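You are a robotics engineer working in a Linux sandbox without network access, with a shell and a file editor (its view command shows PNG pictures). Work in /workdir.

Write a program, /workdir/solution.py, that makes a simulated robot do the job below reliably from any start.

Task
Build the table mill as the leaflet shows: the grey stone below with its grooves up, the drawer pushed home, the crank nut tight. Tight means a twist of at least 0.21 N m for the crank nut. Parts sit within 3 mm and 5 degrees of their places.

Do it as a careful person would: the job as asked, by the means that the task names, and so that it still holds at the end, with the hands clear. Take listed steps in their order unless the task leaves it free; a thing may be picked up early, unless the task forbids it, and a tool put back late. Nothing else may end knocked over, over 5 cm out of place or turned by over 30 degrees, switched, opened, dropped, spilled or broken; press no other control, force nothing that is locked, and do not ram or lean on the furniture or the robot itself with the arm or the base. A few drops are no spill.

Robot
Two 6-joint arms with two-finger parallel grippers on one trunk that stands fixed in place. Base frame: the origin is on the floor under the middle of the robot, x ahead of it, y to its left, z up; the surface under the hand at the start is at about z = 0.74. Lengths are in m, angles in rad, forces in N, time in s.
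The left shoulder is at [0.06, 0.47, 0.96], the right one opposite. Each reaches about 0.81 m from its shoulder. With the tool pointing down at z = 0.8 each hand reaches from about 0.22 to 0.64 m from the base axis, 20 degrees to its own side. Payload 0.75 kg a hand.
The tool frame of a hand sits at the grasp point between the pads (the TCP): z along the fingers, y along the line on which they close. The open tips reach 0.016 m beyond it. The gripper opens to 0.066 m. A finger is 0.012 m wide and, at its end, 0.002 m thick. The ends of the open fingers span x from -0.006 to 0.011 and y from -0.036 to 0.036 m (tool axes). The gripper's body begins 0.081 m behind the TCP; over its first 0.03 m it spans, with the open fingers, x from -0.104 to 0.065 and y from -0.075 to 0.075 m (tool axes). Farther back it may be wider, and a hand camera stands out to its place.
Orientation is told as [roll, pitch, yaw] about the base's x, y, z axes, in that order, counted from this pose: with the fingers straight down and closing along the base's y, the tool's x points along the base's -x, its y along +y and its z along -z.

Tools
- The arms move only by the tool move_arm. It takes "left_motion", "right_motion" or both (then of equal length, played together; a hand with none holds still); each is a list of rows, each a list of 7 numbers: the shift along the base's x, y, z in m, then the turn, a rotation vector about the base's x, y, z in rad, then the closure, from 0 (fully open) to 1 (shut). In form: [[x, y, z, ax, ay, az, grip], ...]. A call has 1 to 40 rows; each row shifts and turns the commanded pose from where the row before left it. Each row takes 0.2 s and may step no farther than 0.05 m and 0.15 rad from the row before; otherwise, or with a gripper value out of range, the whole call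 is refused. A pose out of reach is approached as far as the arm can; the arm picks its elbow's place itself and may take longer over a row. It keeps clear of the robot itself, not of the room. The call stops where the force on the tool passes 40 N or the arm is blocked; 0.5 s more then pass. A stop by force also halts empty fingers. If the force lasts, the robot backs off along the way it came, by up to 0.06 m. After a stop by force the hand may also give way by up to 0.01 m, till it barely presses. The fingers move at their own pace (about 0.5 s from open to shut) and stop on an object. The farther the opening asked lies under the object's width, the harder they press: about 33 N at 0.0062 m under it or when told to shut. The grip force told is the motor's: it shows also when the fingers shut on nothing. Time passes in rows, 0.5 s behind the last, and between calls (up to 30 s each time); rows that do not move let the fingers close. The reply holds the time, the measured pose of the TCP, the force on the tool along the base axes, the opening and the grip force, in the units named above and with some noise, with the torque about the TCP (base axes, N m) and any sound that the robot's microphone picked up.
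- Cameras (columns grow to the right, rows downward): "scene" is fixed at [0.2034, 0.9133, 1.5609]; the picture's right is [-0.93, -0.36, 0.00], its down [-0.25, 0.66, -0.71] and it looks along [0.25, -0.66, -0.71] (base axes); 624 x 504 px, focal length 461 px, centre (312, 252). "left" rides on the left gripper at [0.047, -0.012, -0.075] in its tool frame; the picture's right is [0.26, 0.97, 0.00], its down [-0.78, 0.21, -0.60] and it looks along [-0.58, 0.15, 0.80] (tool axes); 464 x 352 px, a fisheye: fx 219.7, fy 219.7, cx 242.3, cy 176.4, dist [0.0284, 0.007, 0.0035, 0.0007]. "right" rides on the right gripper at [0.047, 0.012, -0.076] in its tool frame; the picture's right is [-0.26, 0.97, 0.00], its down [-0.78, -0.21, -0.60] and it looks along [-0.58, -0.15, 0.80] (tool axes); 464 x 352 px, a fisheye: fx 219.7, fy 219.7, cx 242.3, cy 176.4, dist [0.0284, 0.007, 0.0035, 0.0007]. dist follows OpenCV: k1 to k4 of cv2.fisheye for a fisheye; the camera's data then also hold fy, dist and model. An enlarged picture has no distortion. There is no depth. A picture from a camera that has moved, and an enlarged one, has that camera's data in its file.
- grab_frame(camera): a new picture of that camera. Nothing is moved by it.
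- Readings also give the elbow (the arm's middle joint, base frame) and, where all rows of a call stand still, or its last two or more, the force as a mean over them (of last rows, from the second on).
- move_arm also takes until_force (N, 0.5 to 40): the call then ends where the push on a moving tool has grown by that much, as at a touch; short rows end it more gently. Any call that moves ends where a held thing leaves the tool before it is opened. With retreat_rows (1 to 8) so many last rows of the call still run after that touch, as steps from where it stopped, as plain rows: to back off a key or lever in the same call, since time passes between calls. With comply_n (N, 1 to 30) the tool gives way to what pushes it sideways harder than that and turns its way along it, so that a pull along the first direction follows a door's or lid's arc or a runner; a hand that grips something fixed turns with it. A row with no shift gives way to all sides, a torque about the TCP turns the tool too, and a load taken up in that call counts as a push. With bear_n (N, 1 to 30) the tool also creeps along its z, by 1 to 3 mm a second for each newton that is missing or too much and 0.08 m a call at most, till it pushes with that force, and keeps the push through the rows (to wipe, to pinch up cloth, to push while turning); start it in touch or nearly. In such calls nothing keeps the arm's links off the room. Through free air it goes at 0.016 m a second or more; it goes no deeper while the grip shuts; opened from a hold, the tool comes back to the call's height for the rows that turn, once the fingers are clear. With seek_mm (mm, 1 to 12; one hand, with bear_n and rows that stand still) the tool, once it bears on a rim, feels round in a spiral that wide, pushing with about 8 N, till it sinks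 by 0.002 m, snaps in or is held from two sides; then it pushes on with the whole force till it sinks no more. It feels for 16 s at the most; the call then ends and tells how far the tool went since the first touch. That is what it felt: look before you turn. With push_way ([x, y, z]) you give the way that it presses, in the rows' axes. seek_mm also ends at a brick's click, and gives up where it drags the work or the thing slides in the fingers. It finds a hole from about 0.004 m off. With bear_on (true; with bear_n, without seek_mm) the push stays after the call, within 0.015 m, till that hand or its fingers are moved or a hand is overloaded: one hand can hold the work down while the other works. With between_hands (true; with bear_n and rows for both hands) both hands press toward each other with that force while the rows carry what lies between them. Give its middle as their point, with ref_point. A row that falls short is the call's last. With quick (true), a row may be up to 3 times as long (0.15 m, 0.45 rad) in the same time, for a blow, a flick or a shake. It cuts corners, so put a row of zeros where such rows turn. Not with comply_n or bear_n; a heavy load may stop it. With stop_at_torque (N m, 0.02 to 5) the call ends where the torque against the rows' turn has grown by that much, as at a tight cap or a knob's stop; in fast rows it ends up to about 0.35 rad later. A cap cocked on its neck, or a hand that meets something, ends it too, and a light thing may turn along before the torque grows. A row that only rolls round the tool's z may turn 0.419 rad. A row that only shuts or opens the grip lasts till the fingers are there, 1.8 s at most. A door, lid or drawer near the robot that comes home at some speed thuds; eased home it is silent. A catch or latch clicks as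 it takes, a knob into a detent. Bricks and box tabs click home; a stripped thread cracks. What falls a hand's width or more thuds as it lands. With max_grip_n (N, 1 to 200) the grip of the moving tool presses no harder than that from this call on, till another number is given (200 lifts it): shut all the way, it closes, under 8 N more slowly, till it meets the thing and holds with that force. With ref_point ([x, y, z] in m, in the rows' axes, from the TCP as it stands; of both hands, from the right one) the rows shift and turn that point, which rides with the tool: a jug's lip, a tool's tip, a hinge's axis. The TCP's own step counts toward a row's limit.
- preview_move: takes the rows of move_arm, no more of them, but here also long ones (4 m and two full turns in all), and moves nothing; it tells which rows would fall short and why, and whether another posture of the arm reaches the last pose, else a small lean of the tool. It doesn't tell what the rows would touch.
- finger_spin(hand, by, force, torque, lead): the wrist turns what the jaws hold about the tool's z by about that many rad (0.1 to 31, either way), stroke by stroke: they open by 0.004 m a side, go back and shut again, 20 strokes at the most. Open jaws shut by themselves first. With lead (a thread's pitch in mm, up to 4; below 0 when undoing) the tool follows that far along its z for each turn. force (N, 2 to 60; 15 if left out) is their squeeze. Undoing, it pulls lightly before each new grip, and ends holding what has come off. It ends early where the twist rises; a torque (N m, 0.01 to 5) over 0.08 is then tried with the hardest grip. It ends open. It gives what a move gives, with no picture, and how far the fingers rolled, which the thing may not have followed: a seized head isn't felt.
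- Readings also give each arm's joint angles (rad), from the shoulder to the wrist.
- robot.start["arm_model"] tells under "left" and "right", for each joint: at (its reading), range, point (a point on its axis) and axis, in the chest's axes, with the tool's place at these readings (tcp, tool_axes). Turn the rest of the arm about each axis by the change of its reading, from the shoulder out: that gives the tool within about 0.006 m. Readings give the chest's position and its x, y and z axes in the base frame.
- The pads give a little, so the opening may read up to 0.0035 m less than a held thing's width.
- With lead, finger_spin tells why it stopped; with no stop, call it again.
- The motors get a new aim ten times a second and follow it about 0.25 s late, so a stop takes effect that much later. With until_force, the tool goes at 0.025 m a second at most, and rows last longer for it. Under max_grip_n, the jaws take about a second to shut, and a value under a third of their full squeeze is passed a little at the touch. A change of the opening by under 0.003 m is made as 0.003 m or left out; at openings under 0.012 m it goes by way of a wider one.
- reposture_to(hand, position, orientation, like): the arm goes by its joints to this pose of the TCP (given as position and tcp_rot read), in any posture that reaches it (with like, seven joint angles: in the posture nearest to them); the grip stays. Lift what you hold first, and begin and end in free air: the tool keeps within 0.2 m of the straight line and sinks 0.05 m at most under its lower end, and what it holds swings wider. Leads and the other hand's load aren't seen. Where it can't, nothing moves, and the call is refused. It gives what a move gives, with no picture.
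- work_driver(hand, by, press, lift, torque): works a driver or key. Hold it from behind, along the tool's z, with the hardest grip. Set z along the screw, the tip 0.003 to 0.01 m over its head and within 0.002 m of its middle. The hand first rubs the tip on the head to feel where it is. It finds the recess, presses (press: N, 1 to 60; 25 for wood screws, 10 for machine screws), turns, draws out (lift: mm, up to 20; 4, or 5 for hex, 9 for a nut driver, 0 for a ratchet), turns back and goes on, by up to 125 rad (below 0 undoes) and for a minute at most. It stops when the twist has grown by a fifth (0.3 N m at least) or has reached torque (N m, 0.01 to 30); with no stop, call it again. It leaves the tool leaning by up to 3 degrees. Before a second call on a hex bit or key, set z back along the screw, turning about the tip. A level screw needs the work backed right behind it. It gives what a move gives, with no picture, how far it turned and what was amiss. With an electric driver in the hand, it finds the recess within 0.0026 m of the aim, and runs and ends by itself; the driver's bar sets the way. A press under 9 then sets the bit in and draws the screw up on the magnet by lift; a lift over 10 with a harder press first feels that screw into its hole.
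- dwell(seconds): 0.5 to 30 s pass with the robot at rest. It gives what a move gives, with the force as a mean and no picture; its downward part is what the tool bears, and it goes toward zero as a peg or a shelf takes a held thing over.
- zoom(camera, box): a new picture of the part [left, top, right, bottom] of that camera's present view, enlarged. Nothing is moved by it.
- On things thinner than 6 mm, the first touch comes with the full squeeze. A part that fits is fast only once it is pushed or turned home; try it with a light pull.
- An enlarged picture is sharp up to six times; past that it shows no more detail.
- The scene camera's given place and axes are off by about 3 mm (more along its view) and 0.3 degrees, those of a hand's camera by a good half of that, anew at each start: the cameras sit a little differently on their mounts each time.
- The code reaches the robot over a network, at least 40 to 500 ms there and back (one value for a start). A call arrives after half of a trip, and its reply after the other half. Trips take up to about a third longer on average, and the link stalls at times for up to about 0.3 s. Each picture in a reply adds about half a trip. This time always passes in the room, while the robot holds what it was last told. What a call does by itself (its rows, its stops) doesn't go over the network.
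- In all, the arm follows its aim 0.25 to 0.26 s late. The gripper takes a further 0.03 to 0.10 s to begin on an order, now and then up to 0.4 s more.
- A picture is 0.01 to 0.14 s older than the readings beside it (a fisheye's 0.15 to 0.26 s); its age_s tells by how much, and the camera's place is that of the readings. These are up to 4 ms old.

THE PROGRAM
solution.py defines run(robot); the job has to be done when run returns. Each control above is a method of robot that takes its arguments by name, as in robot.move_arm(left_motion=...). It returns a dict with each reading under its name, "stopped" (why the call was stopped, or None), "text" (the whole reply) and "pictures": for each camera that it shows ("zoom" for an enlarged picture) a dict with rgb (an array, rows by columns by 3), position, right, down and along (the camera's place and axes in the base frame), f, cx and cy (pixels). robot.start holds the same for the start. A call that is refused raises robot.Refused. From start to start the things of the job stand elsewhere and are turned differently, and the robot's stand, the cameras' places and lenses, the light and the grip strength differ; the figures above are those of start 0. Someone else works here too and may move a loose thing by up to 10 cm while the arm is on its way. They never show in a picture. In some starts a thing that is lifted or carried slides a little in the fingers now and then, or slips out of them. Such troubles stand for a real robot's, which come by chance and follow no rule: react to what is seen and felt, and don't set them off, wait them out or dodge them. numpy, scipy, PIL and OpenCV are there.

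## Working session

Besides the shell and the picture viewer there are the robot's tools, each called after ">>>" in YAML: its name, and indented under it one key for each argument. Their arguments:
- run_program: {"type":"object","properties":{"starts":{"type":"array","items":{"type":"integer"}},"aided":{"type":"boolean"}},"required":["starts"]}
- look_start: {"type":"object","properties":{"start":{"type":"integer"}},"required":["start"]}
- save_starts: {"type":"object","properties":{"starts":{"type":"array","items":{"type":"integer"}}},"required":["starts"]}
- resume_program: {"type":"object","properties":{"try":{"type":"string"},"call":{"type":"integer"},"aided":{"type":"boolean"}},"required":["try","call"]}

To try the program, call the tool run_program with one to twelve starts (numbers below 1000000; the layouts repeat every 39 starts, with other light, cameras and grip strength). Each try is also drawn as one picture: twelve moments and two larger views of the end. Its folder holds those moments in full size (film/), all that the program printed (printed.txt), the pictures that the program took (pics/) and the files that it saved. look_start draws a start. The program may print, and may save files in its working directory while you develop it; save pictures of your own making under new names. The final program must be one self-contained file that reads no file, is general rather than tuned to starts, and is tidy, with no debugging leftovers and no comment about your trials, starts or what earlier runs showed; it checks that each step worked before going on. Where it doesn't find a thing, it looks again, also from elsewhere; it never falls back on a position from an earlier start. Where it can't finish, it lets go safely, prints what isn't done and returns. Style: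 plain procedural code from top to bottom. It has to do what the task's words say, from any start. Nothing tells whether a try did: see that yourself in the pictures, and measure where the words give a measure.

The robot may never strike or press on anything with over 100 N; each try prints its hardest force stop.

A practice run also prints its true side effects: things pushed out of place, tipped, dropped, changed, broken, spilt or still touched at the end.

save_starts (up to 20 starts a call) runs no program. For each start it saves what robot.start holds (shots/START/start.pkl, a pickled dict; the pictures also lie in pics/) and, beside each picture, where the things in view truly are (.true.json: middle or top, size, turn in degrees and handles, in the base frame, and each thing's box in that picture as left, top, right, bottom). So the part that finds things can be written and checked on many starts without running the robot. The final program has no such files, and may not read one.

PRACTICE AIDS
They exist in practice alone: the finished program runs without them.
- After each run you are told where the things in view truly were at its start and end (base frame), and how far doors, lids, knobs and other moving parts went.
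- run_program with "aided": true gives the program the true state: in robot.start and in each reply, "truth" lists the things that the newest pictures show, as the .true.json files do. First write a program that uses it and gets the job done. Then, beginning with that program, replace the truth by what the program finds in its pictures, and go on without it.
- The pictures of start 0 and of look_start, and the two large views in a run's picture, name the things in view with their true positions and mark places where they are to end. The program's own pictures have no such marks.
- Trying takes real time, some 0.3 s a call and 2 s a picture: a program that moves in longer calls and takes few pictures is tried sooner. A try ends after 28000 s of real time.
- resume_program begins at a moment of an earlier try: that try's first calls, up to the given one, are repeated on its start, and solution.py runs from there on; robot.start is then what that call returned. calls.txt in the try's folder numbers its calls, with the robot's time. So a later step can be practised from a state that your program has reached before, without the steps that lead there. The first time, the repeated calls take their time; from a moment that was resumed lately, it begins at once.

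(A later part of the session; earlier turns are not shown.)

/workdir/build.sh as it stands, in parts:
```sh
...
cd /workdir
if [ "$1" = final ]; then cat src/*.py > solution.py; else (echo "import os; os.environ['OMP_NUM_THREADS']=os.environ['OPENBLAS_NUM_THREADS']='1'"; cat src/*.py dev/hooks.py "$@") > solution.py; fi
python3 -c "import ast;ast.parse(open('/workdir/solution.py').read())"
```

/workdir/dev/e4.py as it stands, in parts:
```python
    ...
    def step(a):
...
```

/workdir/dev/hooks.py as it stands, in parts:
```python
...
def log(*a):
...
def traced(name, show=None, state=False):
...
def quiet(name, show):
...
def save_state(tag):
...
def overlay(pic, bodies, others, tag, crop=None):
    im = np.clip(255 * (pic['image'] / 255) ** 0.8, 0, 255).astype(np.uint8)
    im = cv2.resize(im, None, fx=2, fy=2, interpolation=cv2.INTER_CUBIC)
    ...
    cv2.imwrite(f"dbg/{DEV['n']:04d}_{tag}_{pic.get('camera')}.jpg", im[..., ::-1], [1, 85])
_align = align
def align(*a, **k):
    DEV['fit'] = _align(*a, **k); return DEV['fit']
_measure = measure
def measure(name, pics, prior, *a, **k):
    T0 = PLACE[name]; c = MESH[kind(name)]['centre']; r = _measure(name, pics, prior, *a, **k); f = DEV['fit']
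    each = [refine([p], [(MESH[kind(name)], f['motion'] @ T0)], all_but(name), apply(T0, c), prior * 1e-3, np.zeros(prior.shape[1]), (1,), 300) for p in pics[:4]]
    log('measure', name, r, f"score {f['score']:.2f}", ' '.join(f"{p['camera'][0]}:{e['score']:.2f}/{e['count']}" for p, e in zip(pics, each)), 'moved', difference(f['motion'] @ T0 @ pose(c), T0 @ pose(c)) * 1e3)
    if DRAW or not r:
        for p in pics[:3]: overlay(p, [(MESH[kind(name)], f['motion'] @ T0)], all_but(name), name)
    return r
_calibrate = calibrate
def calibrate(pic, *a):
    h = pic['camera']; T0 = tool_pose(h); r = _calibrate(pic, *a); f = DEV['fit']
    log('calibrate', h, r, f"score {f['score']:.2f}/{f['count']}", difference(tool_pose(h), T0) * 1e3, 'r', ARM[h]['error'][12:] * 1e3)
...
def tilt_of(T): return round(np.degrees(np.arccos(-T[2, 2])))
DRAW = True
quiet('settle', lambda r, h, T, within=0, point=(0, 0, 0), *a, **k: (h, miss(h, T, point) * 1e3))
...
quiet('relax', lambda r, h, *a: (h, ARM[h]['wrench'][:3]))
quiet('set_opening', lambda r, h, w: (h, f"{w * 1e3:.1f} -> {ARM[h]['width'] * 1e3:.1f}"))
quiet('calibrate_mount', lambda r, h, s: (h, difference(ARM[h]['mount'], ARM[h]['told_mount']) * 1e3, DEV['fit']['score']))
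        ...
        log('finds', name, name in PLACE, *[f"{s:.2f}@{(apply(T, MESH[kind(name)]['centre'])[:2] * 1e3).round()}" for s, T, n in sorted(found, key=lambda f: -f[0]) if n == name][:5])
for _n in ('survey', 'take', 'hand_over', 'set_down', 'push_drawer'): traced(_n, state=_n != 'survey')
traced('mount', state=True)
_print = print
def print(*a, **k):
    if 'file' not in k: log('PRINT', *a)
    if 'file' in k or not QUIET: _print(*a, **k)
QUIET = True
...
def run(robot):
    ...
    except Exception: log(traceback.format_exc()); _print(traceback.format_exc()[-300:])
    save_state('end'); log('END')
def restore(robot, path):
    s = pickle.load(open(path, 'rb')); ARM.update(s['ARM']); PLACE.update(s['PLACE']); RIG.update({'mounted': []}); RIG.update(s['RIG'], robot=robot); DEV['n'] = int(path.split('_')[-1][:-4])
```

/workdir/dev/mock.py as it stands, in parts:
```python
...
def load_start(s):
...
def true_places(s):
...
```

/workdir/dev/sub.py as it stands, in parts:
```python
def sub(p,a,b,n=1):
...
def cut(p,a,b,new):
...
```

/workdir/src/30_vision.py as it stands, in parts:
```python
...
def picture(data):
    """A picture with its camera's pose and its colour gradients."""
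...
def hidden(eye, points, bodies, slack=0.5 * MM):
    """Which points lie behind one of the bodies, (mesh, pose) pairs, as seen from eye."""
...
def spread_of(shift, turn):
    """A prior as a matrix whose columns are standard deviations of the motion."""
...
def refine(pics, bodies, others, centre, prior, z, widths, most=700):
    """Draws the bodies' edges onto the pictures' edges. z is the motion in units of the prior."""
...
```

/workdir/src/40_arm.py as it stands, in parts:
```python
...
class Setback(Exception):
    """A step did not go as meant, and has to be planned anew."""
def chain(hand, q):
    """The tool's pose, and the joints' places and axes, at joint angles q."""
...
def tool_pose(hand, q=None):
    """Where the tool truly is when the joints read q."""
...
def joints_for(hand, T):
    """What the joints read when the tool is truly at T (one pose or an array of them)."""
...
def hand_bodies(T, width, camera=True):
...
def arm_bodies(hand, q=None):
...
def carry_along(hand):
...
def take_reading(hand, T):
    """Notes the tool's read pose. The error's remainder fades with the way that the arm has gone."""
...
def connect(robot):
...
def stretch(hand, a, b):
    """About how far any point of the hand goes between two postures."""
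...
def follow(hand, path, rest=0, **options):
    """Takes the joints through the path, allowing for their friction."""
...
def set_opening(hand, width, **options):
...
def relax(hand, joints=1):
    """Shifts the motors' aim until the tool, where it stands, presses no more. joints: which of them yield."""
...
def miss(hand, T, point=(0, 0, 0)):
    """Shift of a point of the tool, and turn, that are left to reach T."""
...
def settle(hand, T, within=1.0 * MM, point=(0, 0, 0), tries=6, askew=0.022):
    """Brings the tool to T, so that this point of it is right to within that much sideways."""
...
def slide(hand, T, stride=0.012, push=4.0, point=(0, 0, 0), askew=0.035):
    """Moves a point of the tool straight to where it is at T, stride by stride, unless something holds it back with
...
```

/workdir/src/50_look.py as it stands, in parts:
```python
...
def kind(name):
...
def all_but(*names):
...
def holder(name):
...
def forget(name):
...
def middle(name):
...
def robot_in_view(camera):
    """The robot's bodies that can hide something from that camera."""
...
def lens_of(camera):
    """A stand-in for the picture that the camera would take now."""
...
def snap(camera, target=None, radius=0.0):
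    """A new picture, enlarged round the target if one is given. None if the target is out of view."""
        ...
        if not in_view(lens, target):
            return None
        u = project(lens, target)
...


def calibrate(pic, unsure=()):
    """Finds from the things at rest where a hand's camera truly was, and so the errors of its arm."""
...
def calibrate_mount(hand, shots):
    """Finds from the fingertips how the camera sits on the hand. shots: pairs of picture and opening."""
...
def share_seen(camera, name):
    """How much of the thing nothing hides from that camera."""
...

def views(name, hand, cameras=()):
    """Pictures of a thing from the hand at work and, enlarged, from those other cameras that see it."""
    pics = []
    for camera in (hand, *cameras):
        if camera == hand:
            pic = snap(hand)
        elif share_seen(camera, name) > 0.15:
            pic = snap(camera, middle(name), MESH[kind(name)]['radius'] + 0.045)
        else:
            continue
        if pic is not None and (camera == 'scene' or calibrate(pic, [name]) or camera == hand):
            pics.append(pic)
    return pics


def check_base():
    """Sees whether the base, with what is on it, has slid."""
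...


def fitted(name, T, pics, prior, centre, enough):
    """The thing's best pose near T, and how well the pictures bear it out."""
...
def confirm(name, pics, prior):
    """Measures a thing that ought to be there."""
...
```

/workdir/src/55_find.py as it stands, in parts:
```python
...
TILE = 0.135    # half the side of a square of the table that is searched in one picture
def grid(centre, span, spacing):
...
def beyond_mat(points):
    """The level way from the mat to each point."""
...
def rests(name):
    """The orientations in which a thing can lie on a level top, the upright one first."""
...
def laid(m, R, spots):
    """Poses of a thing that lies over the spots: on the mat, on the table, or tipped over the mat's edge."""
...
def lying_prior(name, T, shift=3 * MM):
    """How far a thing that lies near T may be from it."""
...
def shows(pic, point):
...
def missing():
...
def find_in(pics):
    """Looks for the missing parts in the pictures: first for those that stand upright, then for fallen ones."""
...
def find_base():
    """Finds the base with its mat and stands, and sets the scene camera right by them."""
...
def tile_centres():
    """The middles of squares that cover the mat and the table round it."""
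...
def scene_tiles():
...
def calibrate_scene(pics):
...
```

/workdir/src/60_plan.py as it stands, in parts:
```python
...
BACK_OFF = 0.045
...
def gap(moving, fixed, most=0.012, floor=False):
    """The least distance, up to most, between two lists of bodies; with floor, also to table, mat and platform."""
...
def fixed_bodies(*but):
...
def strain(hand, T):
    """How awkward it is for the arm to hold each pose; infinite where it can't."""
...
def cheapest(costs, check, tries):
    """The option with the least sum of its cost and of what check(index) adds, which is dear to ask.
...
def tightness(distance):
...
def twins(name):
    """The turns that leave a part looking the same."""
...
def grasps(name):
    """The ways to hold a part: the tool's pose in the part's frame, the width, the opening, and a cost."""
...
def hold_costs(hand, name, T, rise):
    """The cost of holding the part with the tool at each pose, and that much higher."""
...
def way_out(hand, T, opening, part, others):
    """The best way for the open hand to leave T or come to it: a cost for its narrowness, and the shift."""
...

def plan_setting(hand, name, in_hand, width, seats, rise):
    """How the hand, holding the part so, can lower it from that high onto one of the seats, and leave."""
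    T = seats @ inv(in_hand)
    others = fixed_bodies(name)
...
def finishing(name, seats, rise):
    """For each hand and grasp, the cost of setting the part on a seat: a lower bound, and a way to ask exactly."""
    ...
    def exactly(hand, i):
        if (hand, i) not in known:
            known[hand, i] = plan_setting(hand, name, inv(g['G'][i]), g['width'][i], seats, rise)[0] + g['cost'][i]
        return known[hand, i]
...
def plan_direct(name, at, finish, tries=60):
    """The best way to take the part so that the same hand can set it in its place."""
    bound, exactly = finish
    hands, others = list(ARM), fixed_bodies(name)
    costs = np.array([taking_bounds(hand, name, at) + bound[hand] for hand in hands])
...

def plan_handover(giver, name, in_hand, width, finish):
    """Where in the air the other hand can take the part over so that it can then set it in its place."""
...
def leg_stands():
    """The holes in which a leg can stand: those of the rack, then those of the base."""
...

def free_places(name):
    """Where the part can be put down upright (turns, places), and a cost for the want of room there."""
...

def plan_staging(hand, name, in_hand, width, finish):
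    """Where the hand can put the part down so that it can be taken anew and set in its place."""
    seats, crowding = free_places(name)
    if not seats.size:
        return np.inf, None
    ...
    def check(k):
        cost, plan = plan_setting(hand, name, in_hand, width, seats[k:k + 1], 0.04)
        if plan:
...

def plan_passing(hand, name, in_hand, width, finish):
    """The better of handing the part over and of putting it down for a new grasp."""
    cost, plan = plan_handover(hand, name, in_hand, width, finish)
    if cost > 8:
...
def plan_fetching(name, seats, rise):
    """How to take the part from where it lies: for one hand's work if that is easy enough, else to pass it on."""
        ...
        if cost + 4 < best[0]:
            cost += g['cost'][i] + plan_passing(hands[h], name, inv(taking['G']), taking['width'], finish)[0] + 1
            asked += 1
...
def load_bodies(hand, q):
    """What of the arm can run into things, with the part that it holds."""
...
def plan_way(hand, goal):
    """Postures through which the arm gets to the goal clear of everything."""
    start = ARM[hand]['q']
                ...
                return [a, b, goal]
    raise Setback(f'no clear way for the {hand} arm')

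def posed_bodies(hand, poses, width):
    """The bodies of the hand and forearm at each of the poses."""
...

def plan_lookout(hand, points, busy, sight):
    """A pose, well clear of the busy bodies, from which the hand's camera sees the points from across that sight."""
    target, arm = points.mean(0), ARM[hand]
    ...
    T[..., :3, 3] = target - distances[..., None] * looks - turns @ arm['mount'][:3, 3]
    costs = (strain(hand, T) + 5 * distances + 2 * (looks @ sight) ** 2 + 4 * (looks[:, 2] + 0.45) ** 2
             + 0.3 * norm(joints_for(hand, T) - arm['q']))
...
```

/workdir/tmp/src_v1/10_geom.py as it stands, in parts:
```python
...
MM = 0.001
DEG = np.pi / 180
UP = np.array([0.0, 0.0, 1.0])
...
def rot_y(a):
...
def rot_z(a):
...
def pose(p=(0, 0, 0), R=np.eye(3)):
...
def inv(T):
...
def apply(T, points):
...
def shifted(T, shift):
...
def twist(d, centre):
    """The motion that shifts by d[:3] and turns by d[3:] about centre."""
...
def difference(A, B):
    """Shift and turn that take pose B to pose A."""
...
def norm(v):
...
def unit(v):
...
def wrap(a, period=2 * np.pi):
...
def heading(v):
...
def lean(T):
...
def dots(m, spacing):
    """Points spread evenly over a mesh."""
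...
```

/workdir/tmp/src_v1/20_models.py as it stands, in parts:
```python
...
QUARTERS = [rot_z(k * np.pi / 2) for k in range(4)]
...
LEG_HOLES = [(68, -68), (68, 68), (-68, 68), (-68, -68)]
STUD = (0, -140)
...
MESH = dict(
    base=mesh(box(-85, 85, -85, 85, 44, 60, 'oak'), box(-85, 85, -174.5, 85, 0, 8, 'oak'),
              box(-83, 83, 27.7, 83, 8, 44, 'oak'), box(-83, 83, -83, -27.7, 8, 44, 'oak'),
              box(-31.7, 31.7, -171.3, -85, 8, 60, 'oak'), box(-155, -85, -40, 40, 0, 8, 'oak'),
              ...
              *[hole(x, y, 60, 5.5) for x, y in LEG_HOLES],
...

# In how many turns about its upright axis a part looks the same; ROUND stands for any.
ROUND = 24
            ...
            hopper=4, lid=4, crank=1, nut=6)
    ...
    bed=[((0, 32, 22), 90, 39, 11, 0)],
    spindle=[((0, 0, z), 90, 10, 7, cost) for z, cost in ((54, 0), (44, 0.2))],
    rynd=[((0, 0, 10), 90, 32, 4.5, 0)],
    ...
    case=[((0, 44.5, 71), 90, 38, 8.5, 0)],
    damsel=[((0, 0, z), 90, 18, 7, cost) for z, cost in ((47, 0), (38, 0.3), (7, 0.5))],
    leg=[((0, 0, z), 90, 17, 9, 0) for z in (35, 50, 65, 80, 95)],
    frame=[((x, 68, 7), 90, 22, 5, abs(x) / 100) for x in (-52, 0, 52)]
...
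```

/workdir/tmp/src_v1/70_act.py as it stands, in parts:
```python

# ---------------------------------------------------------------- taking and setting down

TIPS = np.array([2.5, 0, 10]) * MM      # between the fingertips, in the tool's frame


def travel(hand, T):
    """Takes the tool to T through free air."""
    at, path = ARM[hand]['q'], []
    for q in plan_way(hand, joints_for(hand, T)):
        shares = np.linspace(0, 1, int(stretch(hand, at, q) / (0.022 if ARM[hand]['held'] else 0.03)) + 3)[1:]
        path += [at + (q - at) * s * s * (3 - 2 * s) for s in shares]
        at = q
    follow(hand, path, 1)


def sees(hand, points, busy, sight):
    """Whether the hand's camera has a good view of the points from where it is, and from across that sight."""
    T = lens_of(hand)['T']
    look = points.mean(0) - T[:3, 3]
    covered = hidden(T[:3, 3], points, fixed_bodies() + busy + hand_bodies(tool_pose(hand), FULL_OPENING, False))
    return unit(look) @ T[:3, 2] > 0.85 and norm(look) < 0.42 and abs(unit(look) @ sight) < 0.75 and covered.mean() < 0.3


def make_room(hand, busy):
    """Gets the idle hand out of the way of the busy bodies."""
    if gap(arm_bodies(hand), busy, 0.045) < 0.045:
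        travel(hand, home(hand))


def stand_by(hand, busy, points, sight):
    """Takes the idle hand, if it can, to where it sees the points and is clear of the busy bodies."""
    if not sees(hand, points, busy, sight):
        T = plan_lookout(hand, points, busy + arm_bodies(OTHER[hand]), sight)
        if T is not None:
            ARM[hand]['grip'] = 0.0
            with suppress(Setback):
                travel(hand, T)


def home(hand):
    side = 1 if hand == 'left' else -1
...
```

```bash
cd /workdir; python3 - <<'EOF'
exec(open('dev/sub.py').read())
sub('src/20_models.py', "spindle=[((0, 0, z), 90, 10, 7, cost) for z, cost in ((54, 0), (44, 0.2))],",
 "spindle=[((0, 0, z), 90, 10, depth, cost) for z, depth, cost in ((54, 7, 0), (44, 7, 0.2), (50, 2, 1))],")
sub('src/20_models.py', "damsel=[((0, 0, z), 90, 18, 7, cost) for z, cost in ((47, 0), (38, 0.3), (7, 0.5))],",
 "damsel=[((0, 0, z), 90, 18, depth, cost) for z, depth, cost in ((47, 7, 0), (38, 7, 0.3), (7, 7, 0.5), (46, 4, 0.6))],")
sub('src/20_models.py', "leg=[((0, 0, z), 90, 17, 9, 0) for z in (35, 50, 65, 80, 95)],",
 "leg=[((0, 0, z), 90, 17, 9, 0) for z in (35, 50, 65, 80, 95)] + [((0, 0, z), 90, 17, 4, 0.8) for z in (55, 75)],")
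sub('src/20_models.py', "# In how many turns about", '''# The leaflet's order. For each part: its seat on the base (mm), and the heights over the seat (mm) at which it is
# free of everything and at which its fit begins. The drawer's seat is on its runners, the nut's on top of its thread.
STEPS = dict(drawer=((-127, 0, 8), 8, 8), bed=((0, 0, 60), 8, 8), spindle=((0, 0, 44), 40, 24),
             rynd=((0, 0, 84), 24, 24), runner=((0, 0, 86), 22, 12), case=((0, 0, 60), 64, 8),
             damsel=((0, 0, 98), 36, 10),
             **{f'leg{k + 1}': ((x, y, 45), 15, 15) for k, (x, y) in enumerate(LEG_HOLES)},
             frame=((0, 0, 160), 15, 15), hopper=((0, 0, 158), 17, 14), crank=((*STUD, 66), 32, 32),
             lid=((0, 0, 223), 8, 8), nut=((*STUD, 87.5), 10.5, 10.5))
DRAWER_HOME = (-58, 0, 8)
NUT_HOME = (*STUD, 80)

# What a part is slipped onto where that has some play: the things, and the height of their tips (mm).
BEARERS = dict(rynd=(['spindle'], 64), runner=(['rynd'], 14), damsel=(['spindle'], 64),
               frame=(['leg1', 'leg2', 'leg3', 'leg4'], 130))

# In how many turns about''')

open('src/70_act.py','w').write('''

# ---------------------------------------------------------------- taking and setting down

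TIPS = np.array([2.5, 0, 10]) * MM      # between the fingertips, in the tool's frame
SHUT = 1.2 * MM                         # fingers that read less hold nothing
HOVER = 1.0 * MM                        # how far over its seat a part is let go


def home(hand):
    side = 1 if hand == 'left' else -1
    return pose([0.1, 0.17 * side, 1.13], rot_z(-1.4 * side) @ TOOL_DOWN)


def travel(hand, T):
    """Takes the tool to T through free air."""
    vias, other = plan_way(hand, joints_for(hand, T)), OTHER[hand]
    if vias is None and not ARM[other]['held'] and norm(miss(other, home(other))[:3]) > 0.05:
        pass_through(other, plan_way(other, joints_for(other, home(other))))
        vias = plan_way(hand, joints_for(hand, T))
    pass_through(hand, vias)


def pass_through(hand, vias):
    if vias is None:
        raise Setback(f'there is no clear way for the {hand} arm')
    at, path = ARM[hand]['q'], []
    for q in vias:
        shares = np.linspace(0, 1, int(stretch(hand, at, q) / (0.022 if ARM[hand]['held'] else 0.03)) + 3)[1:]
        path += [at + (q - at) * s * s * (3 - 2 * s) for s in shares]
        at = q
    follow(hand, path, 1)


def make_room(hand, busy):
    """Gets the idle hand out of the way of the busy bodies."""
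    if gap(arm_bodies(hand), busy, 0.045) < 0.045:
        travel(hand, home(hand))


def sees(hand, points, busy, sight):
    """Whether the hand's camera has a good view of the points from where it is, and from across that sight."""
    T = lens_of(hand)['T']
    look = points.mean(0) - T[:3, 3]
    covered = hidden(T[:3, 3], points, fixed_bodies() + busy + hand_bodies(tool_pose(hand), FULL_OPENING, False))
    return unit(look) @ T[:3, 2] > 0.85 and norm(look) < 0.42 and abs(unit(look) @ sight) < 0.75 and covered.mean() < 0.3


def stand_by(hand, busy, points, sight):
    """Takes the idle hand, if it can, to where it sees the points and is clear of the busy bodies."""
    if not sees(hand, points, busy, sight):
        T = plan_lookout(hand, points, busy + arm_bodies(OTHER[hand]), sight)
        vias = None if T is None else plan_way(hand, joints_for(hand, T))
        if vias:
            ARM[hand]['grip'] = 0.0
            pass_through(hand, vias)


def check_hold(hand, cameras=(), scale=1.0):
    """Sees how the part sits in the hand. It can shift between the fingers, and swivel about their closing line."""
    name, T = ARM[hand]['held'], tool_pose(hand)
    if ARM[hand]['width'] < SHUT:
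        raise Setback(f'the {kind(name)} has slipped out of the {hand} hand')
    tips = apply(T, TIPS)
    prior = np.kron(np.eye(2), T[:3, :3]) @ spread_of([2 * MM, 1 * MM, 2 * MM], [0.025, 0.05, 0.03])
    swivels = [twist(np.r_[0, 0, 0, angle * T[:3, 1]], tips) for angle in (-1.2, -0.8, -0.4, 0.4, 0.8, 1.2)]
    if not measure(name, views(name, hand, cameras), scale * prior, tips, motions=swivels):
        raise Setback(f'the {kind(name)} is not to be made out in the {hand} hand')


def has_moved(T, before):
    way = difference(T, before)
    return norm(way[:3]) > 0.01 or norm(way[3:]) > 0.2


def reach_round(name, taking, prior):
    """Brings the open hand from nearby round the part, guided by its camera."""
    hand, away, planned = taking['hand'], taking['away'], PLACE[name]
    for cameras, share in ((['scene'], 0.4), ([], 0)):
        confirm(name, views(name, hand, cameras), prior * (1 if cameras else 0.5))
        if has_moved(PLACE[name], planned):
            raise Setback(f'the {kind(name)} has moved')
        T = PLACE[name] @ taking['G']
        if share:
            settle(hand, shifted(T, 0.9 * away), 3 * MM, TIPS, 3, 0.016)
            left = slide(hand, shifted(T, share * away), 0.015, point=TIPS)
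        else:
            settle(hand, shifted(T, 0.35 * away), 1.8 * MM, TIPS, 3, 0.035)
            left = slide(hand, T, 0.007, point=TIPS, askew=0.05)
        if left > 3.5 * MM:
            raise Setback(f'the {hand} hand met something on its way to the {kind(name)}')
    settle(hand, T, 1.2 * MM, TIPS, 3, 0.05)


def back_away(hand, opening, away):
    """Opens the fingers and draws them clear."""
    T = tool_pose(hand)
    set_opening(hand, opening)
    slide(hand, shifted(T, 0.3 * away), 0.007, point=TIPS, askew=0.06)
    slide(hand, shifted(T, away), 0.018, point=TIPS, askew=0.06)


def close_on(name, taking, prior):
    """Takes hold of the part, from the mat or from the other hand."""
    hand, arm, giver = taking['hand'], ARM[taking['hand']], holder(name)
    arm['grip'] = float(max(0, 1 - taking['opening'] / FULL_OPENING))
    near = shifted(PLACE[name] @ taking['G'], taking['away'])
    travel(hand, near)
    try:
        reach_round(name, taking, prior)
        in_hand = inv(tool_pose(hand)) @ PLACE[name]
        set_opening(hand, 0)
        if abs(arm['width'] - taking['width'] + 1.5 * MM) > 4 * MM or arm['width'] < SHUT:
            raise Setback(f'the {hand} hand missed the {kind(name)}')
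    except Setback:
        back_away(hand, taking['opening'], taking['away'] * np.clip(norm(miss(hand, near)[:3]) / BACK_OFF, 0.2, 1))
        raise
    in_hand[1, 3] = inv(taking['G'])[1, 3]
    if giver:
        ARM[giver]['held'] = None
    arm.update(held=name, in_hand=in_hand)
    carry_along(hand)


def lift(hand, height):
    point = ARM[hand]['in_hand'][:3, 3] if ARM[hand]['held'] else TIPS
    return slide(hand, shifted(tool_pose(hand), height * UP), 0.012, 20, point, 0.06)


def take(name, taking, rise):
    hand, T = taking['hand'], PLACE[name] @ taking['G']
    make_room(OTHER[hand], posed_bodies(hand, [T, shifted(T, taking['away'])], taking['opening']))
    close_on(name, taking, lying_prior(name, PLACE[name]))
    lift(hand, rise)
    check_hold(hand, ['scene'])


def hand_over(giver, plan):
    name, taker, planned = ARM[giver]['held'], OTHER[giver], ARM[giver]['in_hand']
    part = MESH[kind(name)], plan['tool'] @ planned
    make_room(taker, posed_bodies(giver, [plan['tool']], FULL_OPENING) + [part])
    travel(giver, plan['tool'])
    settle(giver, plan['tool'], 4 * MM, tries=2, askew=0.04)
    check_hold(giver, ['scene'])
    if not has_moved(ARM[giver]['in_hand'], planned):
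        close_on(name, plan['taking'], spread_of(2.5 * MM, 0.025))
        relax(giver)
        back_away(giver, plan['opening'], plan['away'])
        check_hold(taker, [giver])


def set_down(hand, plan, clear, entry, aside=0):
    """Lowers the held part onto its seat. From clear upward it is free of everything; at entry its fit begins, so
    far aside of the seat. Leaves it in the hand if it has slid there so that the plan no longer holds."""
    arm, name, seat, planned = ARM[hand], ARM[hand]['held'], plan['seat'], ARM[hand]['in_hand']
    m, cameras = MESH[kind(name)], [OTHER[hand], 'scene']

    def tool_at(height, shift=0):
        return shifted(seat, height * UP + shift) @ inv(arm['in_hand'])

    def foot():
        return arm['in_hand'][:3, 3]

    busy = posed_bodies(hand, [tool_at(0), tool_at(clear + 0.03), shifted(tool_at(0), plan['away'])], plan['opening'])
    make_room(OTHER[hand], busy)
    travel(hand, tool_at(clear + 0.03))
    stand_by(OTHER[hand], busy, apply(shifted(seat, entry * UP), dots(m, 0.012)),
             unit(apply(seat, m['centre']) - apply(tool_at(0), arm['mount'][:3, 3])))
    check_hold(hand, cameras)
    if has_moved(arm['in_hand'], planned):
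        return
    settle(hand, tool_at(clear + 0.022), 2.5 * MM, foot(), 4, 0.014)
    slide(hand, tool_at(entry + 12 * MM), 0.01, point=foot())
    bias = np.zeros(3)
    for attempt in range(7):
        check_hold(hand, cameras, 0.5)
        lead = aside + bias + rot_z(2.4 * attempt)[:, 0] * (attempt > 2) * 1.3 * MM
        settle(hand, tool_at(entry + 9 * MM, lead), 2 * MM, foot(), 3, 0.025)
        slide(hand, tool_at(entry + 3 * MM, lead), 0.004, point=foot(), askew=0.05)
        settle(hand, tool_at(entry + 2 * MM, lead), 1.0 * MM, foot(), 4, 0.05)
        slide(hand, tool_at(HOVER, bias), 0.005, 5, foot(), 0.08)
        check_hold(hand, cameras)
        off = difference(PLACE[name], seat)[:3]
        if off[2] < max(entry - 6 * MM, 3.2 * MM):
            break
        bias = np.clip(0.7 * bias - 0.5 * (off - aside) * [1, 1, 0], -1.5 * MM, 1.5 * MM)
        relax(hand)
        slide(hand, tool_at(entry + 14 * MM, aside), 0.008, 10, foot())
    else:
        raise Setback(f'the {kind(name)} does not go onto its seat')
    for _ in range(2):
        off = difference(PLACE[name], seat)
        if norm(off[:2]) > 1.1 * MM or off[2] > 3 * MM or norm(off[3:]) > 0.04:
            settle(hand, tool_at(HOVER), 0.6 * MM, foot(), 3, 0.03)
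            check_hold(hand, cameras, 0.5)
    relax(hand, np.eye(6)[0])
    arm['held'] = None
    PLACE[name][2, 3] = seat[2, 3]
    back_away(hand, plan['opening'], plan['away'])
    confirm(name, views(name, hand, cameras), spread_of([2 * MM, 2 * MM, 2 * MM], 0.025))


def put_away(hand):
    """Lowers what the hand holds onto a free spot of the mat, however it lies in the fingers, and lets go."""
    arm, name = ARM[hand], ARM[hand]['held']
    m, R = MESH[kind(name)], PLACE[name][:3, :3]
    spots, crowding = free_spots(name, m['radius'] + 0.01)
    seats = np.array([laid(m, rot_z(yaw * DEG) @ lie, spots) for lie in rests(name) + [R] for yaw in range(0, 360, 30)])
    costs = hold_costs(hand, name, seats @ inv(arm['in_hand']), 0.05) + crowding + 2 * (1 - seats[..., 2, 2])

    def check(i, k):
        return plan_setting(hand, name, seats[i, k:k + 1], 0.05)

    plan = cheapest(costs, check, 40)[1]
    if plan is None:
        raise Setback(f'there is no place to put the {kind(name)} down')
    T = plan['seat'] @ inv(arm['in_hand'])
    travel(hand, shifted(T, 0.06 * UP))
    slide(hand, shifted(T, -0.02 * UP), 0.006, 3, TIPS)
    relax(hand)
    arm['held'] = None
    back_away(hand, plan['opening'], plan['away'])
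''')

open('src/75_finish.py','w').write('''

# ---------------------------------------------------------------- the drawer and the nut

TIGHT = 0.30        # the twist that is put on the nut, N m; the task asks for 0.21
SWEEP = 48          # of one stroke on the nut, degrees


def on_base(place, yaw=0):
    return PLACE['base'] @ pose(np.array(place) * MM, rot_z(yaw * DEG))


def push_drawer():
    """Pushes the drawer home with the fingertips on either side of its knob."""
    opening, ahead = 0.026, PLACE['base'][:3, 0]
    front = apply(PLACE['drawer'], np.array([-25.2, 0, 20]) * MM)
    way = (on_base(DRAWER_HOME) - PLACE['drawer'])[:3, 3] @ ahead
    hands, others = list(ARM), fixed_bodies('drawer')
    turns = [PLACE['base'][:3, :3] @ rot_y(-tilt * DEG) @ TOOL_DOWN @ rot_z(roll) for tilt in (24, 32, 40, 48, 56)
             for roll in (0, np.pi)]
    corners = [max(np.array([[-1.6, 0, 16], [8.5, 0, 16]]) * MM, key=lambda p: R @ p @ ahead) for R in turns]
    tools = np.array([pose(front - R @ p, R) for R, p in zip(turns, corners)])
    stages = [shifted(tools, along * ahead + up * UP) for along, up in ((-0.015, 0.025), (-0.012, 0), (way, 0))]

    def check(h, k):
        return tightness(min(gap(hand_bodies(T[k], opening), others, floor=True) for T in stages)), (hands[h], k)

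    plan = cheapest(np.array([np.max([strain(hand, T) for T in stages], 0) for hand in hands]), check, 16)[1]
    if plan is None:
        raise Setback('no hand can get at the drawer to push it')
    hand, k = plan
    make_room(OTHER[hand], posed_bodies(hand, [T[k] for T in stages], opening))
    ARM[hand]['grip'] = 1 - opening / FULL_OPENING
    travel(hand, stages[0][k])
    calibrate(snap(hand))
    settle(hand, stages[1][k], 2 * MM, corners[k], 4)
    slide(hand, shifted(tools[k], -0.004 * ahead), 0.008, point=corners[k])
    if way > 0.012:
        slide(hand, shifted(tools[k], (way - 0.008) * ahead), 0.008, 5, corners[k], 0.1)
    left = slide(hand, shifted(tools[k], (way + 0.006) * ahead), 0.003, 2, corners[k], 0.1)
    PLACE['drawer'] = shifted(PLACE['drawer'], np.clip(way + 0.006 - left, 0, way) * ahead)
    slide(hand, shifted(tool_pose(hand), -0.035 * ahead + 0.015 * UP), 0.015, point=corners[k], askew=0.1)
    check_base()
    confirm('drawer', views('drawer', hand, [OTHER[hand], 'scene']), spread_of([4 * MM, 1 * MM, 0.5 * MM], 0.01))


def plan_strokes():
    """The hand and grasp that can swing clockwise round the stud through a whole stroke."""
    g, hands, others = grasps('nut'), list(ARM), fixed_bodies('nut')
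    turns = np.array([pose(R=rot_z(-a * DEG)) for a in range(0, 360, 6)])
    tools, steps = on_base(NUT_HOME) @ turns[:, None] @ g['G'], range(SWEEP // 6 + 1)
    each = np.array([hold_costs(hand, 'nut', tools, 0.01) for hand in hands])
    known = {}

    def room(k, i):
        if (k, i) not in known:
            known[k, i] = gap(hand_bodies(tools[k, i], g['opening'][i]), others)
        return known[k, i]

    def check(h, k, i):
        cost, away = tightness(min(room((k + step) % len(turns), i) for step in steps) - 2 * MM), None
        if cost < np.inf:
            more, away = way_out(hands[h], tools[k, i], g['opening'][i], (MESH['nut'], on_base(NUT_HOME)), others)
            cost += more
        return cost, dict(hand=hands[h], G=turns[k] @ g['G'][i], opening=g['opening'][i], away=away)

    plan = cheapest(np.max([np.roll(each, -step, 1) for step in steps], 0) + g['cost'], check, 1500)[1]
    if plan is None:
        raise Setback('no hand has room to turn the nut')
    return plan


def tighten():
    """Runs the nut down its thread with a light grip, stroke by stroke, then turns it tight with a firm one."""
    plan = plan_strokes()
    hand, arm, point = plan['hand'], ARM[plan['hand']], inv(plan['G'])[:3, 3]
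    bias = {0: np.zeros(6), SWEEP: np.zeros(6)}

    def height():
        return (PLACE['nut'] - on_base(NUT_HOME))[2, 3]

    def tool_at(angle):
        return shifted(on_base(NUT_HOME, -angle), height() * UP) @ plan['G']

    def swing(start, end):
        shares = np.linspace(0, 1, 9)[1:]
        follow(hand, [joints_for(hand, tool_at(start + s * (end - start))) + s * bias[end] for s in shares], 2)
        bias[end] += 0.6 * (joints_for(hand, tool_at(end)) - arm['q'])

    def twist_felt():
        return (arm['wrench'][3:] + np.cross((tool_pose(hand) - PLACE['nut'])[:3, 3], arm['wrench'][:3]))[2]

    def look():
        check_base()
        turns = [twist(np.r_[0, 0, 0, angle * UP], middle('nut')) for angle in (-0.35, 0.35)]
        if not measure('nut', views('nut', hand), spread_of([0.6 * MM, 0.6 * MM, 1 * MM], [0.01, 0.01, 0.25]),
                       motions=turns):
            raise Setback('the nut is not to be made out on its stud')

    busy = posed_bodies(hand, [tool_at(0), tool_at(SWEEP), shifted(tool_at(0), plan['away'])], plan['opening'])
    make_room(OTHER[hand], busy)
    arm['grip'] = 1 - plan['opening'] / FULL_OPENING
    travel(hand, shifted(tool_at(0), plan['away']))
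    try:
        look()
        for share in (0.9, 0.4):
            settle(hand, shifted(tool_at(0), share * plan['away']), 2.5 * MM, point, 3)
        look()
        slide(hand, tool_at(0), 0.007, point=point)
        settle(hand, tool_at(0), 1.2 * MM, point, 3)
        friction, spare = [], 10
        for stroke in range(80):
            set_opening(hand, 0, max_grip_n=5)
            swing(0, SWEEP)
            friction.append(twist_felt())
            set_opening(hand, plan['opening'])
            swing(SWEEP, 0)
            if stroke % 4 == 0:
                look()
            spare -= height() < 2 * MM
            if spare == 0:
                break
        else:
            raise Setback('the nut does not run down its thread')
        for stroke in range(8):
            look()
            settle(hand, tool_at(0), 1.2 * MM, point, 3)
            set_opening(hand, 0, max_grip_n=200)
            twists = [0.0]
            for angle in range(4, SWEEP + 1, 4):
                follow(hand, np.linspace(arm['q'], joints_for(hand, tool_at(angle)), 3)[1:], 2)
                twists.append(twist_felt() - np.median(friction))
                if np.mean(twists[-2:]) > TIGHT:
                    break
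            set_opening(hand, plan['opening'])
            swing(angle, 0)
            if np.mean(twists[-2:]) > TIGHT:
                return
        raise Setback('the nut does not get tight')
    finally:
        set_opening(hand, plan['opening'], max_grip_n=200)
        back_away(hand, plan['opening'], plan['away'])
''')

open('src/80_job.py','w').write('''

# ---------------------------------------------------------------- keeping track

LOOKS = [((0.34, 0.42, 0.96), 0, 0.1, 0), ((0.46, 0.44, 0.96), 0, 0.25, -1.3), ((0.50, 0.24, 0.97), -0.45, 0.45, 0),
         ((0.40, 0.12, 0.98), -1.3, 0.35, 0), ((0.33, 0.20, 0.98), -0.7, 0.0, 1.3)]


def look_round(hand):
    """Takes the hand over its half of the mat, and learns the errors of its camera and arm. Returns the pictures."""
    side, arm, pics = 1 if hand == 'left' else -1, ARM[hand], []
    for k, (p, az, tilt, roll) in enumerate(LOOKS):
        arm['grip'] = 0.0 if k % 2 == 0 else 0.5
        R = rot_z(side * az) @ rot_y(-tilt) @ TOOL_DOWN @ rot_z(side * roll)
        travel(hand, pose(np.multiply(p, [1, side, 1]), R))
        pics.append((snap(hand), arm['width'], arm['q']))
    calibrate_mount(hand, [(pic, width) for pic, width, _ in pics])
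    for pic, width, q in pics:
        arm['width'] = width
        take_reading(hand, chain(hand, q)[0])
        pic.update(T=lens_of(hand)['T'], robot=robot_in_view(hand))
        pic['sure'] = calibrate(pic)
    travel(hand, home(hand))
    return [pic for pic, _, _ in pics if pic['sure']]


def loose():
    return [name for name in STEPS if name in PLACE and name not in RIG['mounted'] and not holder(name)]


def review(names, pics):
    """Measures the parts anew, and forgets the places of those that the pictures don't bear out."""
    for name in names:
        near = [pic for pic in pics if shows(pic, middle(name))]
        if not measure(name, near, lying_prior(name, PLACE[name]), enough=0):
            forget(name)


def search(tiles):
    """Looks for the missing parts in the scene camera's pictures, then with a free hand from nearby."""
    find_in(tiles)
    last_seen = [RIG['lost'].get(name, middle('base')) for name in missing()]
    for centre in sorted(tile_centres(), key=lambda c: min((norm(c - p) for p in last_seen), default=0)):
        free = [hand for hand in ARM if not ARM[hand]['held']]
        hand = min(free, key=lambda h: norm(ARM[h]['shoulder'] - centre))
        spots = grid(centre, 0.7 * TILE, 0.03)
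        T = plan_lookout(hand, spots, arm_bodies(OTHER[hand]), np.zeros(3), 0.9) if missing() else None
        if T is not None:
            ARM[hand]['grip'] = 0.0
            travel(hand, T)
            pic = snap(hand)
            calibrate(pic)
            find_in([dict(pic, areas=[(c, TILE / 2) for c in grid(centre, TILE / 2, TILE)])])


def survey():
    """Finds the base and all parts, and gets to know the cameras and arms."""
    for hand in ARM:
        follow(hand, np.linspace(ARM[hand]['q'], joints_for(hand, home(hand)), 14)[1:])
    PLACE.clear()
    if not find_base():
        raise Setback('the base is not to be seen')
    tiles = scene_tiles()
    calibrate_scene(tiles)
    PLACE.update({f'leg{k + 1}': T for k, T in enumerate(leg_stands()[:4])}, spindle=PLACE['block'])
    find_in(tiles)
    review(loose(), tiles + look_round('left') + look_round('right'))
    search(tiles)


def take_stock():
    """Gets the hands clear, and finds out anew what they hold and where everything is."""
    for hand, arm in ARM.items():
        if arm['held'] and arm['width'] < SHUT:
            forget(arm['held'])
            arm['held'] = None
        for _ in range(4):
            if gap(load_bodies(hand, arm['q']), fixed_bodies(arm['held']), 0.02, True) < 0.015:
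                lift(hand, 0.025)
        if not arm['held']:
            travel(hand, home(hand))
    check_base()
    for hand, arm in ARM.items():
        if arm['held']:
            try:
                check_hold(hand, ['scene'])
            except Setback:
                put_away(hand)
                travel(hand, home(hand))
    tiles = scene_tiles()
    review([name for name in loose() if share_seen('scene', name) > 0.5], tiles)
    search(tiles)


def all_in_place():
    """Whether the loose parts that the scene camera sees still lie where they did."""
    pics = [snap('scene', apply(PLACE['base'], [-0.05, y, 0]), 0.27) for y in (-0.27, 0.27)]
    for name in loose():
        near = [pic for pic in pics if pic and shows(pic, middle(name))]
        if near and share_seen('scene', name) > 0.7:
            prior = lying_prior(name, PLACE[name])
            if (fitted(name, PLACE[name], near, prior, middle(name), 0)[0] < 0.45
                    and not measure(name, views(name, None, ['scene']), prior)):
                return False
    return True


# ---------------------------------------------------------------- the job

def seat_of(name):
    return on_base(STEPS[name][0], -90 if name == 'crank' else 0)


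def sits(name, seat, share=0.75):
    """Whether the part is at that seat, to this share of the 3 mm and 5 degrees that the task allows."""
    centre = MESH[kind(name)]['centre']
    off = difference(PLACE[name] @ pose(centre), seat @ pose(centre))
    fold = FOLD[kind(name)]
    yaw = 0 if fold == ROUND else wrap(heading((inv(seat) @ PLACE[name])[:3, 0]), 2 * np.pi / fold)
    return norm(off[:3] * [1, 1, 0.7]) < share * 3 * MM and np.hypot(yaw, lean(PLACE[name])) < share * 5 * DEG


def bearer_offset(name, seat):
    """How far aside of the seat the tips stand over which the part has to go."""
    if name not in BEARERS:
        return 0
    things, height = BEARERS[name]
    return (np.mean([apply(PLACE[thing], height * MM * UP) for thing in things], 0) - seat[:3, 3]) * [1, 1, 0]


def mount(name):
    """Gets the part onto its seat, by way of the other hand or of a stop on the mat if need be."""
    clear, entry = np.array(STEPS[name][1:]) * MM
    if not all_in_place():
        take_stock()
    tries = 0
    for _ in range(12):
        if name not in PLACE:
            raise Setback(f'the {kind(name)} is not to be found')
        seat, hand = seat_of(name), holder(name)
        seats, rise = seat @ twins(name), clear + 0.02
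        if hand is None:
            if sits(name, seat, 0.7 + 0.1 * tries + 0.1 * RIG['whim']) or name == 'nut' and on_stud():
                return
            taking = plan_fetching(name, seats, rise)[1]
            if taking is None:
                raise Setback(f'no hand can get at the {kind(name)}')
            take(name, taking, max(0.045, rise * (norm((PLACE[name] - seat)[:2, 3]) < 0.02)))
            continue
        cost, plan = plan_setting(hand, name, seats, rise)
        other, passing = plan_passing(hand, name, finishing(name, seats, rise)) if cost > 12 else (np.inf, None)
        if other < cost and 'taking' in passing:
            hand_over(hand, passing)
        elif other < cost:
            set_down(hand, passing, *[dict(leg=15, spindle=25).get(kind(name), 5) * MM] * 2)
        elif plan:
            set_down(hand, plan, clear, entry, bearer_offset(name, seat))
            tries += not holder(name)
            check_base()
        else:
            put_away(hand)
            take_stock()
    raise Setback(f'the {kind(name)} does not come to sit right')


def on_stud():
    off = (PLACE['nut'] - on_base(NUT_HOME))[:3, 3]
    return norm(off[:2]) < 2.5 * MM and off[2] < 11 * MM and lean(PLACE['nut']) < 0.1


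def on_runners():
    x, y, z = (inv(on_base(DRAWER_HOME)) @ PLACE['drawer'])[:3, 3]
    return not holder('drawer') and sits('drawer', shifted(on_base(DRAWER_HOME), x * PLACE['base'][:3, 0]), 1.2)


def fit_drawer():
    if 'drawer' not in PLACE or not on_runners():
        mount('drawer')
    for tries in range(3):
        push_drawer()
        if sits('drawer', on_base(DRAWER_HOME), 0.7 + 0.1 * tries):
            return
    raise Setback('the drawer does not go home')


def persist(step, *names):
    """Tries a step until it works, taking stock after each setback. Returns whether it did."""
    for attempt in range(9):
        RIG['whim'] = 0.5 * attempt
        try:
            if attempt and step is not survey:
                take_stock()
            step(*names)
            return True
        except (Setback, RIG['robot'].Refused) as setback:
            print(f'Trying anew: {setback}.')
    return False


def build():
    """Builds the mill in the leaflet's order. Returns what is left undone."""
    if not persist(survey):
        return list(STEPS)
    for name in STEPS:
        if not (persist(fit_drawer) if name == 'drawer' else persist(mount, name)):
            return [other for other in STEPS if other not in RIG['mounted']]
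        RIG['mounted'].append(name)
    return [] if persist(tighten) else ['tightening the nut']


def run(robot):
    connect(robot)
    undone = build()
    for hand, arm in ARM.items():
        with suppress(Setback, robot.Refused):
            if arm['held']:
                put_away(hand)
            travel(hand, home(hand))
    print('Not done: ' + ', '.join(undone) + '.' if undone else 'The mill is built and its nut is tight.')
''')

# ---- planner interfaces
sub('src/60_plan.py', "def plan_setting(hand, name, in_hand, width, seats, rise):\n    \"\"\"How the hand, holding the part so, can lower it from that high onto one of the seats, and leave.\"\"\"\n    T = seats",
 "def hold_of(hand):\n    return ARM[hand]['in_hand'], ARM[hand]['width']\n\n\ndef plan_setting(hand, name, seats, rise, hold=None):\n    \"\"\"How the hand can lower the part from that high onto one of the seats, and leave.\n    hold: the part's pose in the hand and its width there, if not the present ones.\"\"\"\n    in_hand, width = hold or hold_of(hand)\n    T = seats")
sub('src/60_plan.py', "plan_setting(hand, name, inv(g['G'][i]), g['width'][i], seats, rise)[0]", "plan_setting(hand, name, seats, rise, (inv(g['G'][i]), g['width'][i]))[0]")
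sub('src/60_plan.py', "def plan_handover(giver, name, in_hand, width, finish):", "def plan_handover(giver, name, finish, hold):")
sub('src/60_plan.py', "    bound, exactly = finish\n    taker, g, m", "    (bound, exactly), (in_hand, width) = finish, hold\n    taker, g, m")
sub('src/60_plan.py', "def plan_staging(hand, name, in_hand, width, finish):", "def plan_staging(hand, name, finish, hold):")
sub('src/60_plan.py', "    seats, crowding = free_places(name)\n", "    (seats, crowding), in_hand = free_places(name), hold[0]\n")
sub('src/60_plan.py', "plan_setting(hand, name, in_hand, width, seats[k:k + 1], 0.04)", "plan_setting(hand, name, seats[k:k + 1], 0.04, hold)")
sub('src/60_plan.py', "def plan_passing(hand, name, in_hand, width, finish):", "def plan_passing(hand, name, finish, hold=None):")
sub('src/60_plan.py', "    cost, plan = plan_handover(hand, name, in_hand, width, finish)", "    hold = hold or hold_of(hand)\n    cost, plan = plan_handover(hand, name, finish, hold)")
sub('src/60_plan.py', "plan_staging(hand, name, in_hand, width, finish)\n        if", "plan_staging(hand, name, finish, hold)\n        if")
sub('src/60_plan.py', "plan_passing(hands[h], name, inv(taking['G']), taking['width'], finish)[0]", "plan_passing(hands[h], name, finish, (inv(taking['G']), taking['width']))[0]")
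cut('src/60_plan.py', 'def free_places', 'def plan_staging', '''def free_spots(name, reach):
    """Spots on the mat with that much room round them, and a cost for the want of more."""
    spots = grid(apply(PLACE['mat'], [-0.07, -0.1, 0]), 0.42, 0.03)
    rim = np.array([R[:, 0] for R in QUARTERS]) * reach * 0.8
    spots = spots[norm(beyond_mat(spots[:, None] + rim)).max(1) == 0]
    taken = cKDTree(np.concatenate([apply(T, dots(body, 8 * MM)) for body, T in fixed_bodies(name)])[:, :2])
    room = taken.query(spots[:, :2])[0] - reach
    return spots[room > 0.005], 3 * np.exp(-room[room > 0.005] / 0.015)


def free_places(name):
    """Where the part can be put down upright (turns, places), and a cost for the want of room there."""
    m = MESH[kind(name)]
    if kind(name) in ('leg', 'spindle'):
        filled = [T[:3, 3] for body, T in all_but(name) if body is m]
        holes = leg_stands() if kind(name) == 'leg' else [PLACE['block']]
        holes = [T for T in holes if all(norm(T[:3, 3] - p) > 0.01 for p in filled)]
        return np.array(holes).reshape(-1, 4, 4) @ twins(name)[:, None], 0
    spots, crowding = free_spots(name, norm(m['V'][:, :2] - m['mass_centre'][:2]).max())
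    return np.array([laid(m, rot_z(yaw * DEG), spots) for yaw in range(0, 360, 30)]), crowding


''')
sub('src/60_plan.py', "    raise Setback(f'no clear way for the {hand} arm')", "    return None")
sub('src/60_plan.py', '"""Postures through which the arm gets to the goal clear of everything."""', '"""Postures through which the arm gets to the goal clear of everything; None if none are found."""')
sub('src/60_plan.py', "def plan_lookout(hand, points, busy, sight):\n    \"\"\"A pose, well clear of the busy bodies, from which the hand's camera sees the points from across that sight.\"\"\"",
 "def plan_lookout(hand, points, busy, sight, steep=0.45):\n    \"\"\"A pose, well clear of the busy bodies, from which the hand's camera sees the points from across that sight,\n    looking down about so steeply (the sine).\"\"\"")
sub('src/60_plan.py', "(looks[:, 2] + 0.45)", "(looks[:, 2] + steep)")
cut('src/50_look.py', 'def views', 'def check_base', '''def views(name, hand, cameras=()):
    """Pictures of a thing from the hand at work, if any, and, enlarged, from those other cameras that see it."""
    pics = []
    if hand:
        pics.append(snap(hand))
        calibrate(pics[0], [name])
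    for camera in cameras:
        if share_seen(camera, name) > 0.15:
            pic = snap(camera, middle(name), MESH[kind(name)]['radius'] + 0.045)
            if pic and (camera == 'scene' or calibrate(pic, [name])):
                pics.append(pic)
    return pics


''')

# ---- dev hooks
s=open('dev/hooks.py').read()
s=s.replace("    im = np.clip(255 * (pic['image'] / 255) ** 0.8, 0, 255).astype(np.uint8)","    im = np.clip(255 * (pic['rgb'] / 255) ** 0.8, 0, 255).astype(np.uint8)")
s=s.replace("_align = align\n","_picture = picture\ndef picture(d): return dict(_picture(d), rgb=d['rgb'])\n_align = align\n")
i=s.index("_measure = measure"); j=s.index("_calibrate = calibrate")
s=s[:i]+'''_measure = measure
def measure(name, pics, prior, *a, **k):
    T0 = PLACE[name]; c = MESH[kind(name)]['centre']; r = _measure(name, pics, prior, *a, **k); T = PLACE[name]
    each = [refine([p], [(MESH[kind(name)], T)], all_but(name), apply(T0, c), prior * 1e-3, np.zeros(prior.shape[1]), (1,), 300) for p in pics]
    score = sum(e['support'] for e in each) / max(1, sum(e['count'] for e in each))
    log('measure', name, r, f"score {score:.2f}", ' '.join(f"{p['camera'][0]}:{e['score']:.2f}/{e['count']}" for p, e in list(zip(pics, each))[:4]), 'moved', difference(T @ pose(c), T0 @ pose(c)) * 1e3)
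    if DRAW or not r or score < 0.52:
        for p in pics[:3]: overlay(p, [(MESH[kind(name)], T)], all_but(name), name)
    if name in STEPS and norm((T - seat_of(name))[:2, 3]) < 0.01: log('  OFF', name, difference(T, seat_of(name))[:5] * 1e3, 'yaw', round(np.degrees(wrap(heading((inv(seat_of(name)) @ T)[:3, 0]), 2 * np.pi / FOLD[kind(name)])), 1), holder(name) or 'free')
    return r
'''+s[j:]
s=s.replace("quiet('set_opening', lambda r, h, w: ","quiet('set_opening', lambda r, h, w, **k: ")
s=s.replace("for _n in ('survey', 'take', 'hand_over', 'set_down', 'push_drawer'): traced(_n, state=_n != 'survey')","for _n in ('survey', 'take', 'hand_over', 'set_down', 'push_drawer', 'tighten', 'take_stock', 'put_away'): traced(_n, state=_n != 'survey')\nquiet('all_in_place', lambda r: r)\nquiet('plan_strokes', lambda r: (r['hand'], 'tilt', tilt_of(r['G']), 'az', round(np.degrees(heading(r['G'][:3, 2]))), 'camz', round(r['G'][2, 0], 2), r['opening']))\n_follow = follow\ndef follow(hand, path, rest=0, **o):\n    _follow(hand, path, rest, **o); a = ARM[hand]\n    if rest == 2: log('swing', len(path), 'az', round(np.degrees(heading(tool_pose(hand)[:3, 2]))), 'TZ', round((a['wrench'][3:] + np.cross((tool_pose(hand) - PLACE['nut'])[:3, 3], a['wrench'][:3]))[2], 2), 'w', round(a['width'] * 1e3, 1), (tool_pose(hand) - PLACE['nut'])[:3, 3] * 1e3, a['wrench'][:3])")
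s=s.replace("DRAW = True","DRAW = False").replace("RIG.update({'mounted': []}); RIG.update(s['RIG'], robot=robot)","RIG.update(mounted=[], lost={}, whim=0.0); RIG.update(s['RIG'], robot=robot)")
s=s.replace("def print(*a, **k):\n    if 'file' not in k: log('PRINT', *a)\n    if 'file' in k or not QUIET: _print(*a, **k)","def print(*a, **k):\n    if 'file' not in k: log('PRINT', *a)\n    _print(*a, **k)")
s=s.replace("    save_state('end'); log('END')","    import resource; save_state('end'); log('END', 'MB', resource.getrusage(0).ru_maxrss // 1024)")
open('dev/hooks.py','w').write(s)
EOF
cat > tmp/t2.py <<'EOF'
exec(open('dev/mock.py').read())
def tl(T): return round(np.degrees(np.arccos(-T[2,2])))
only=[a for a in sys.argv[1:] if not a.isdigit()]
for s in [int(a) for a in sys.argv[1:] if a.isdigit()]:
    load_start(s); PLACE.update(true_places(s)); out=[]
    for name,(_,rise,_) in STEPS.items():
        if name not in PLACE: continue
        seat=seat_of(name); seats=seat@twins(name); t=time.time(); rise=rise*MM+.02
        if not only or kind(name) in only:
            cost,tk=plan_fetching(name,seats,rise); txt=f'{name}:{cost:.1f}'
            if tk:
                h=tk['hand']; txt+=f" {h[0]}{tl(PLACE[name]@tk['G'])}"; hold=inv(tk['G']),tk['width']
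                c,p=plan_setting(h,name,seats,rise,hold)
                if c>12:
                    c,p=plan_passing(h,name,finishing(name,seats,rise),hold)
                    if p and 'taking' in p: txt+=f" >H{tl(seat@p['taking']['G'])}"
                    elif p: txt+=f" >S{(p['seat'][:2,3]*1e3).round().astype(int)}"
            out.append(txt+(f' ({time.time()-t:.0f}s)' if time.time()-t>4 else ''))
        PLACE[name]=seat if name!='drawer' else seat@pose([.069,0,0])
    if not only or 'strokes' in only:
        t=time.time()
        try:
            r=plan_strokes(); out.append(f"strokes {r['hand'][0]} tilt {tl(r['G'])} az {np.degrees(heading(r['G'][:3,2])):.0f} camz {r['G'][2,0]:.2f} op {r['opening']*1e3:.0f} ({time.time()-t:.0f}s)")
        except Setback as e: out.append(str(e))
    print(s,' | '.join(out),flush=True)
EOF
export OMP_NUM_THREADS=1 OPENBLAS_NUM_THREADS=1; python3 tmp/t2.py 0 4 11 26 strokes; python3 tmp/t2.py 14 19 damsel
```

```text
0 no hand has room to turn the nut
4 strokes r tilt 23 az 72 camz -0.38 op 41 (1s)
11 strokes r tilt 23 az 90 camz -0.38 op 41 (1s)
26 no hand has room to turn the nut
14 damsel:7.2 l24
19 damsel:inf (27s)
```

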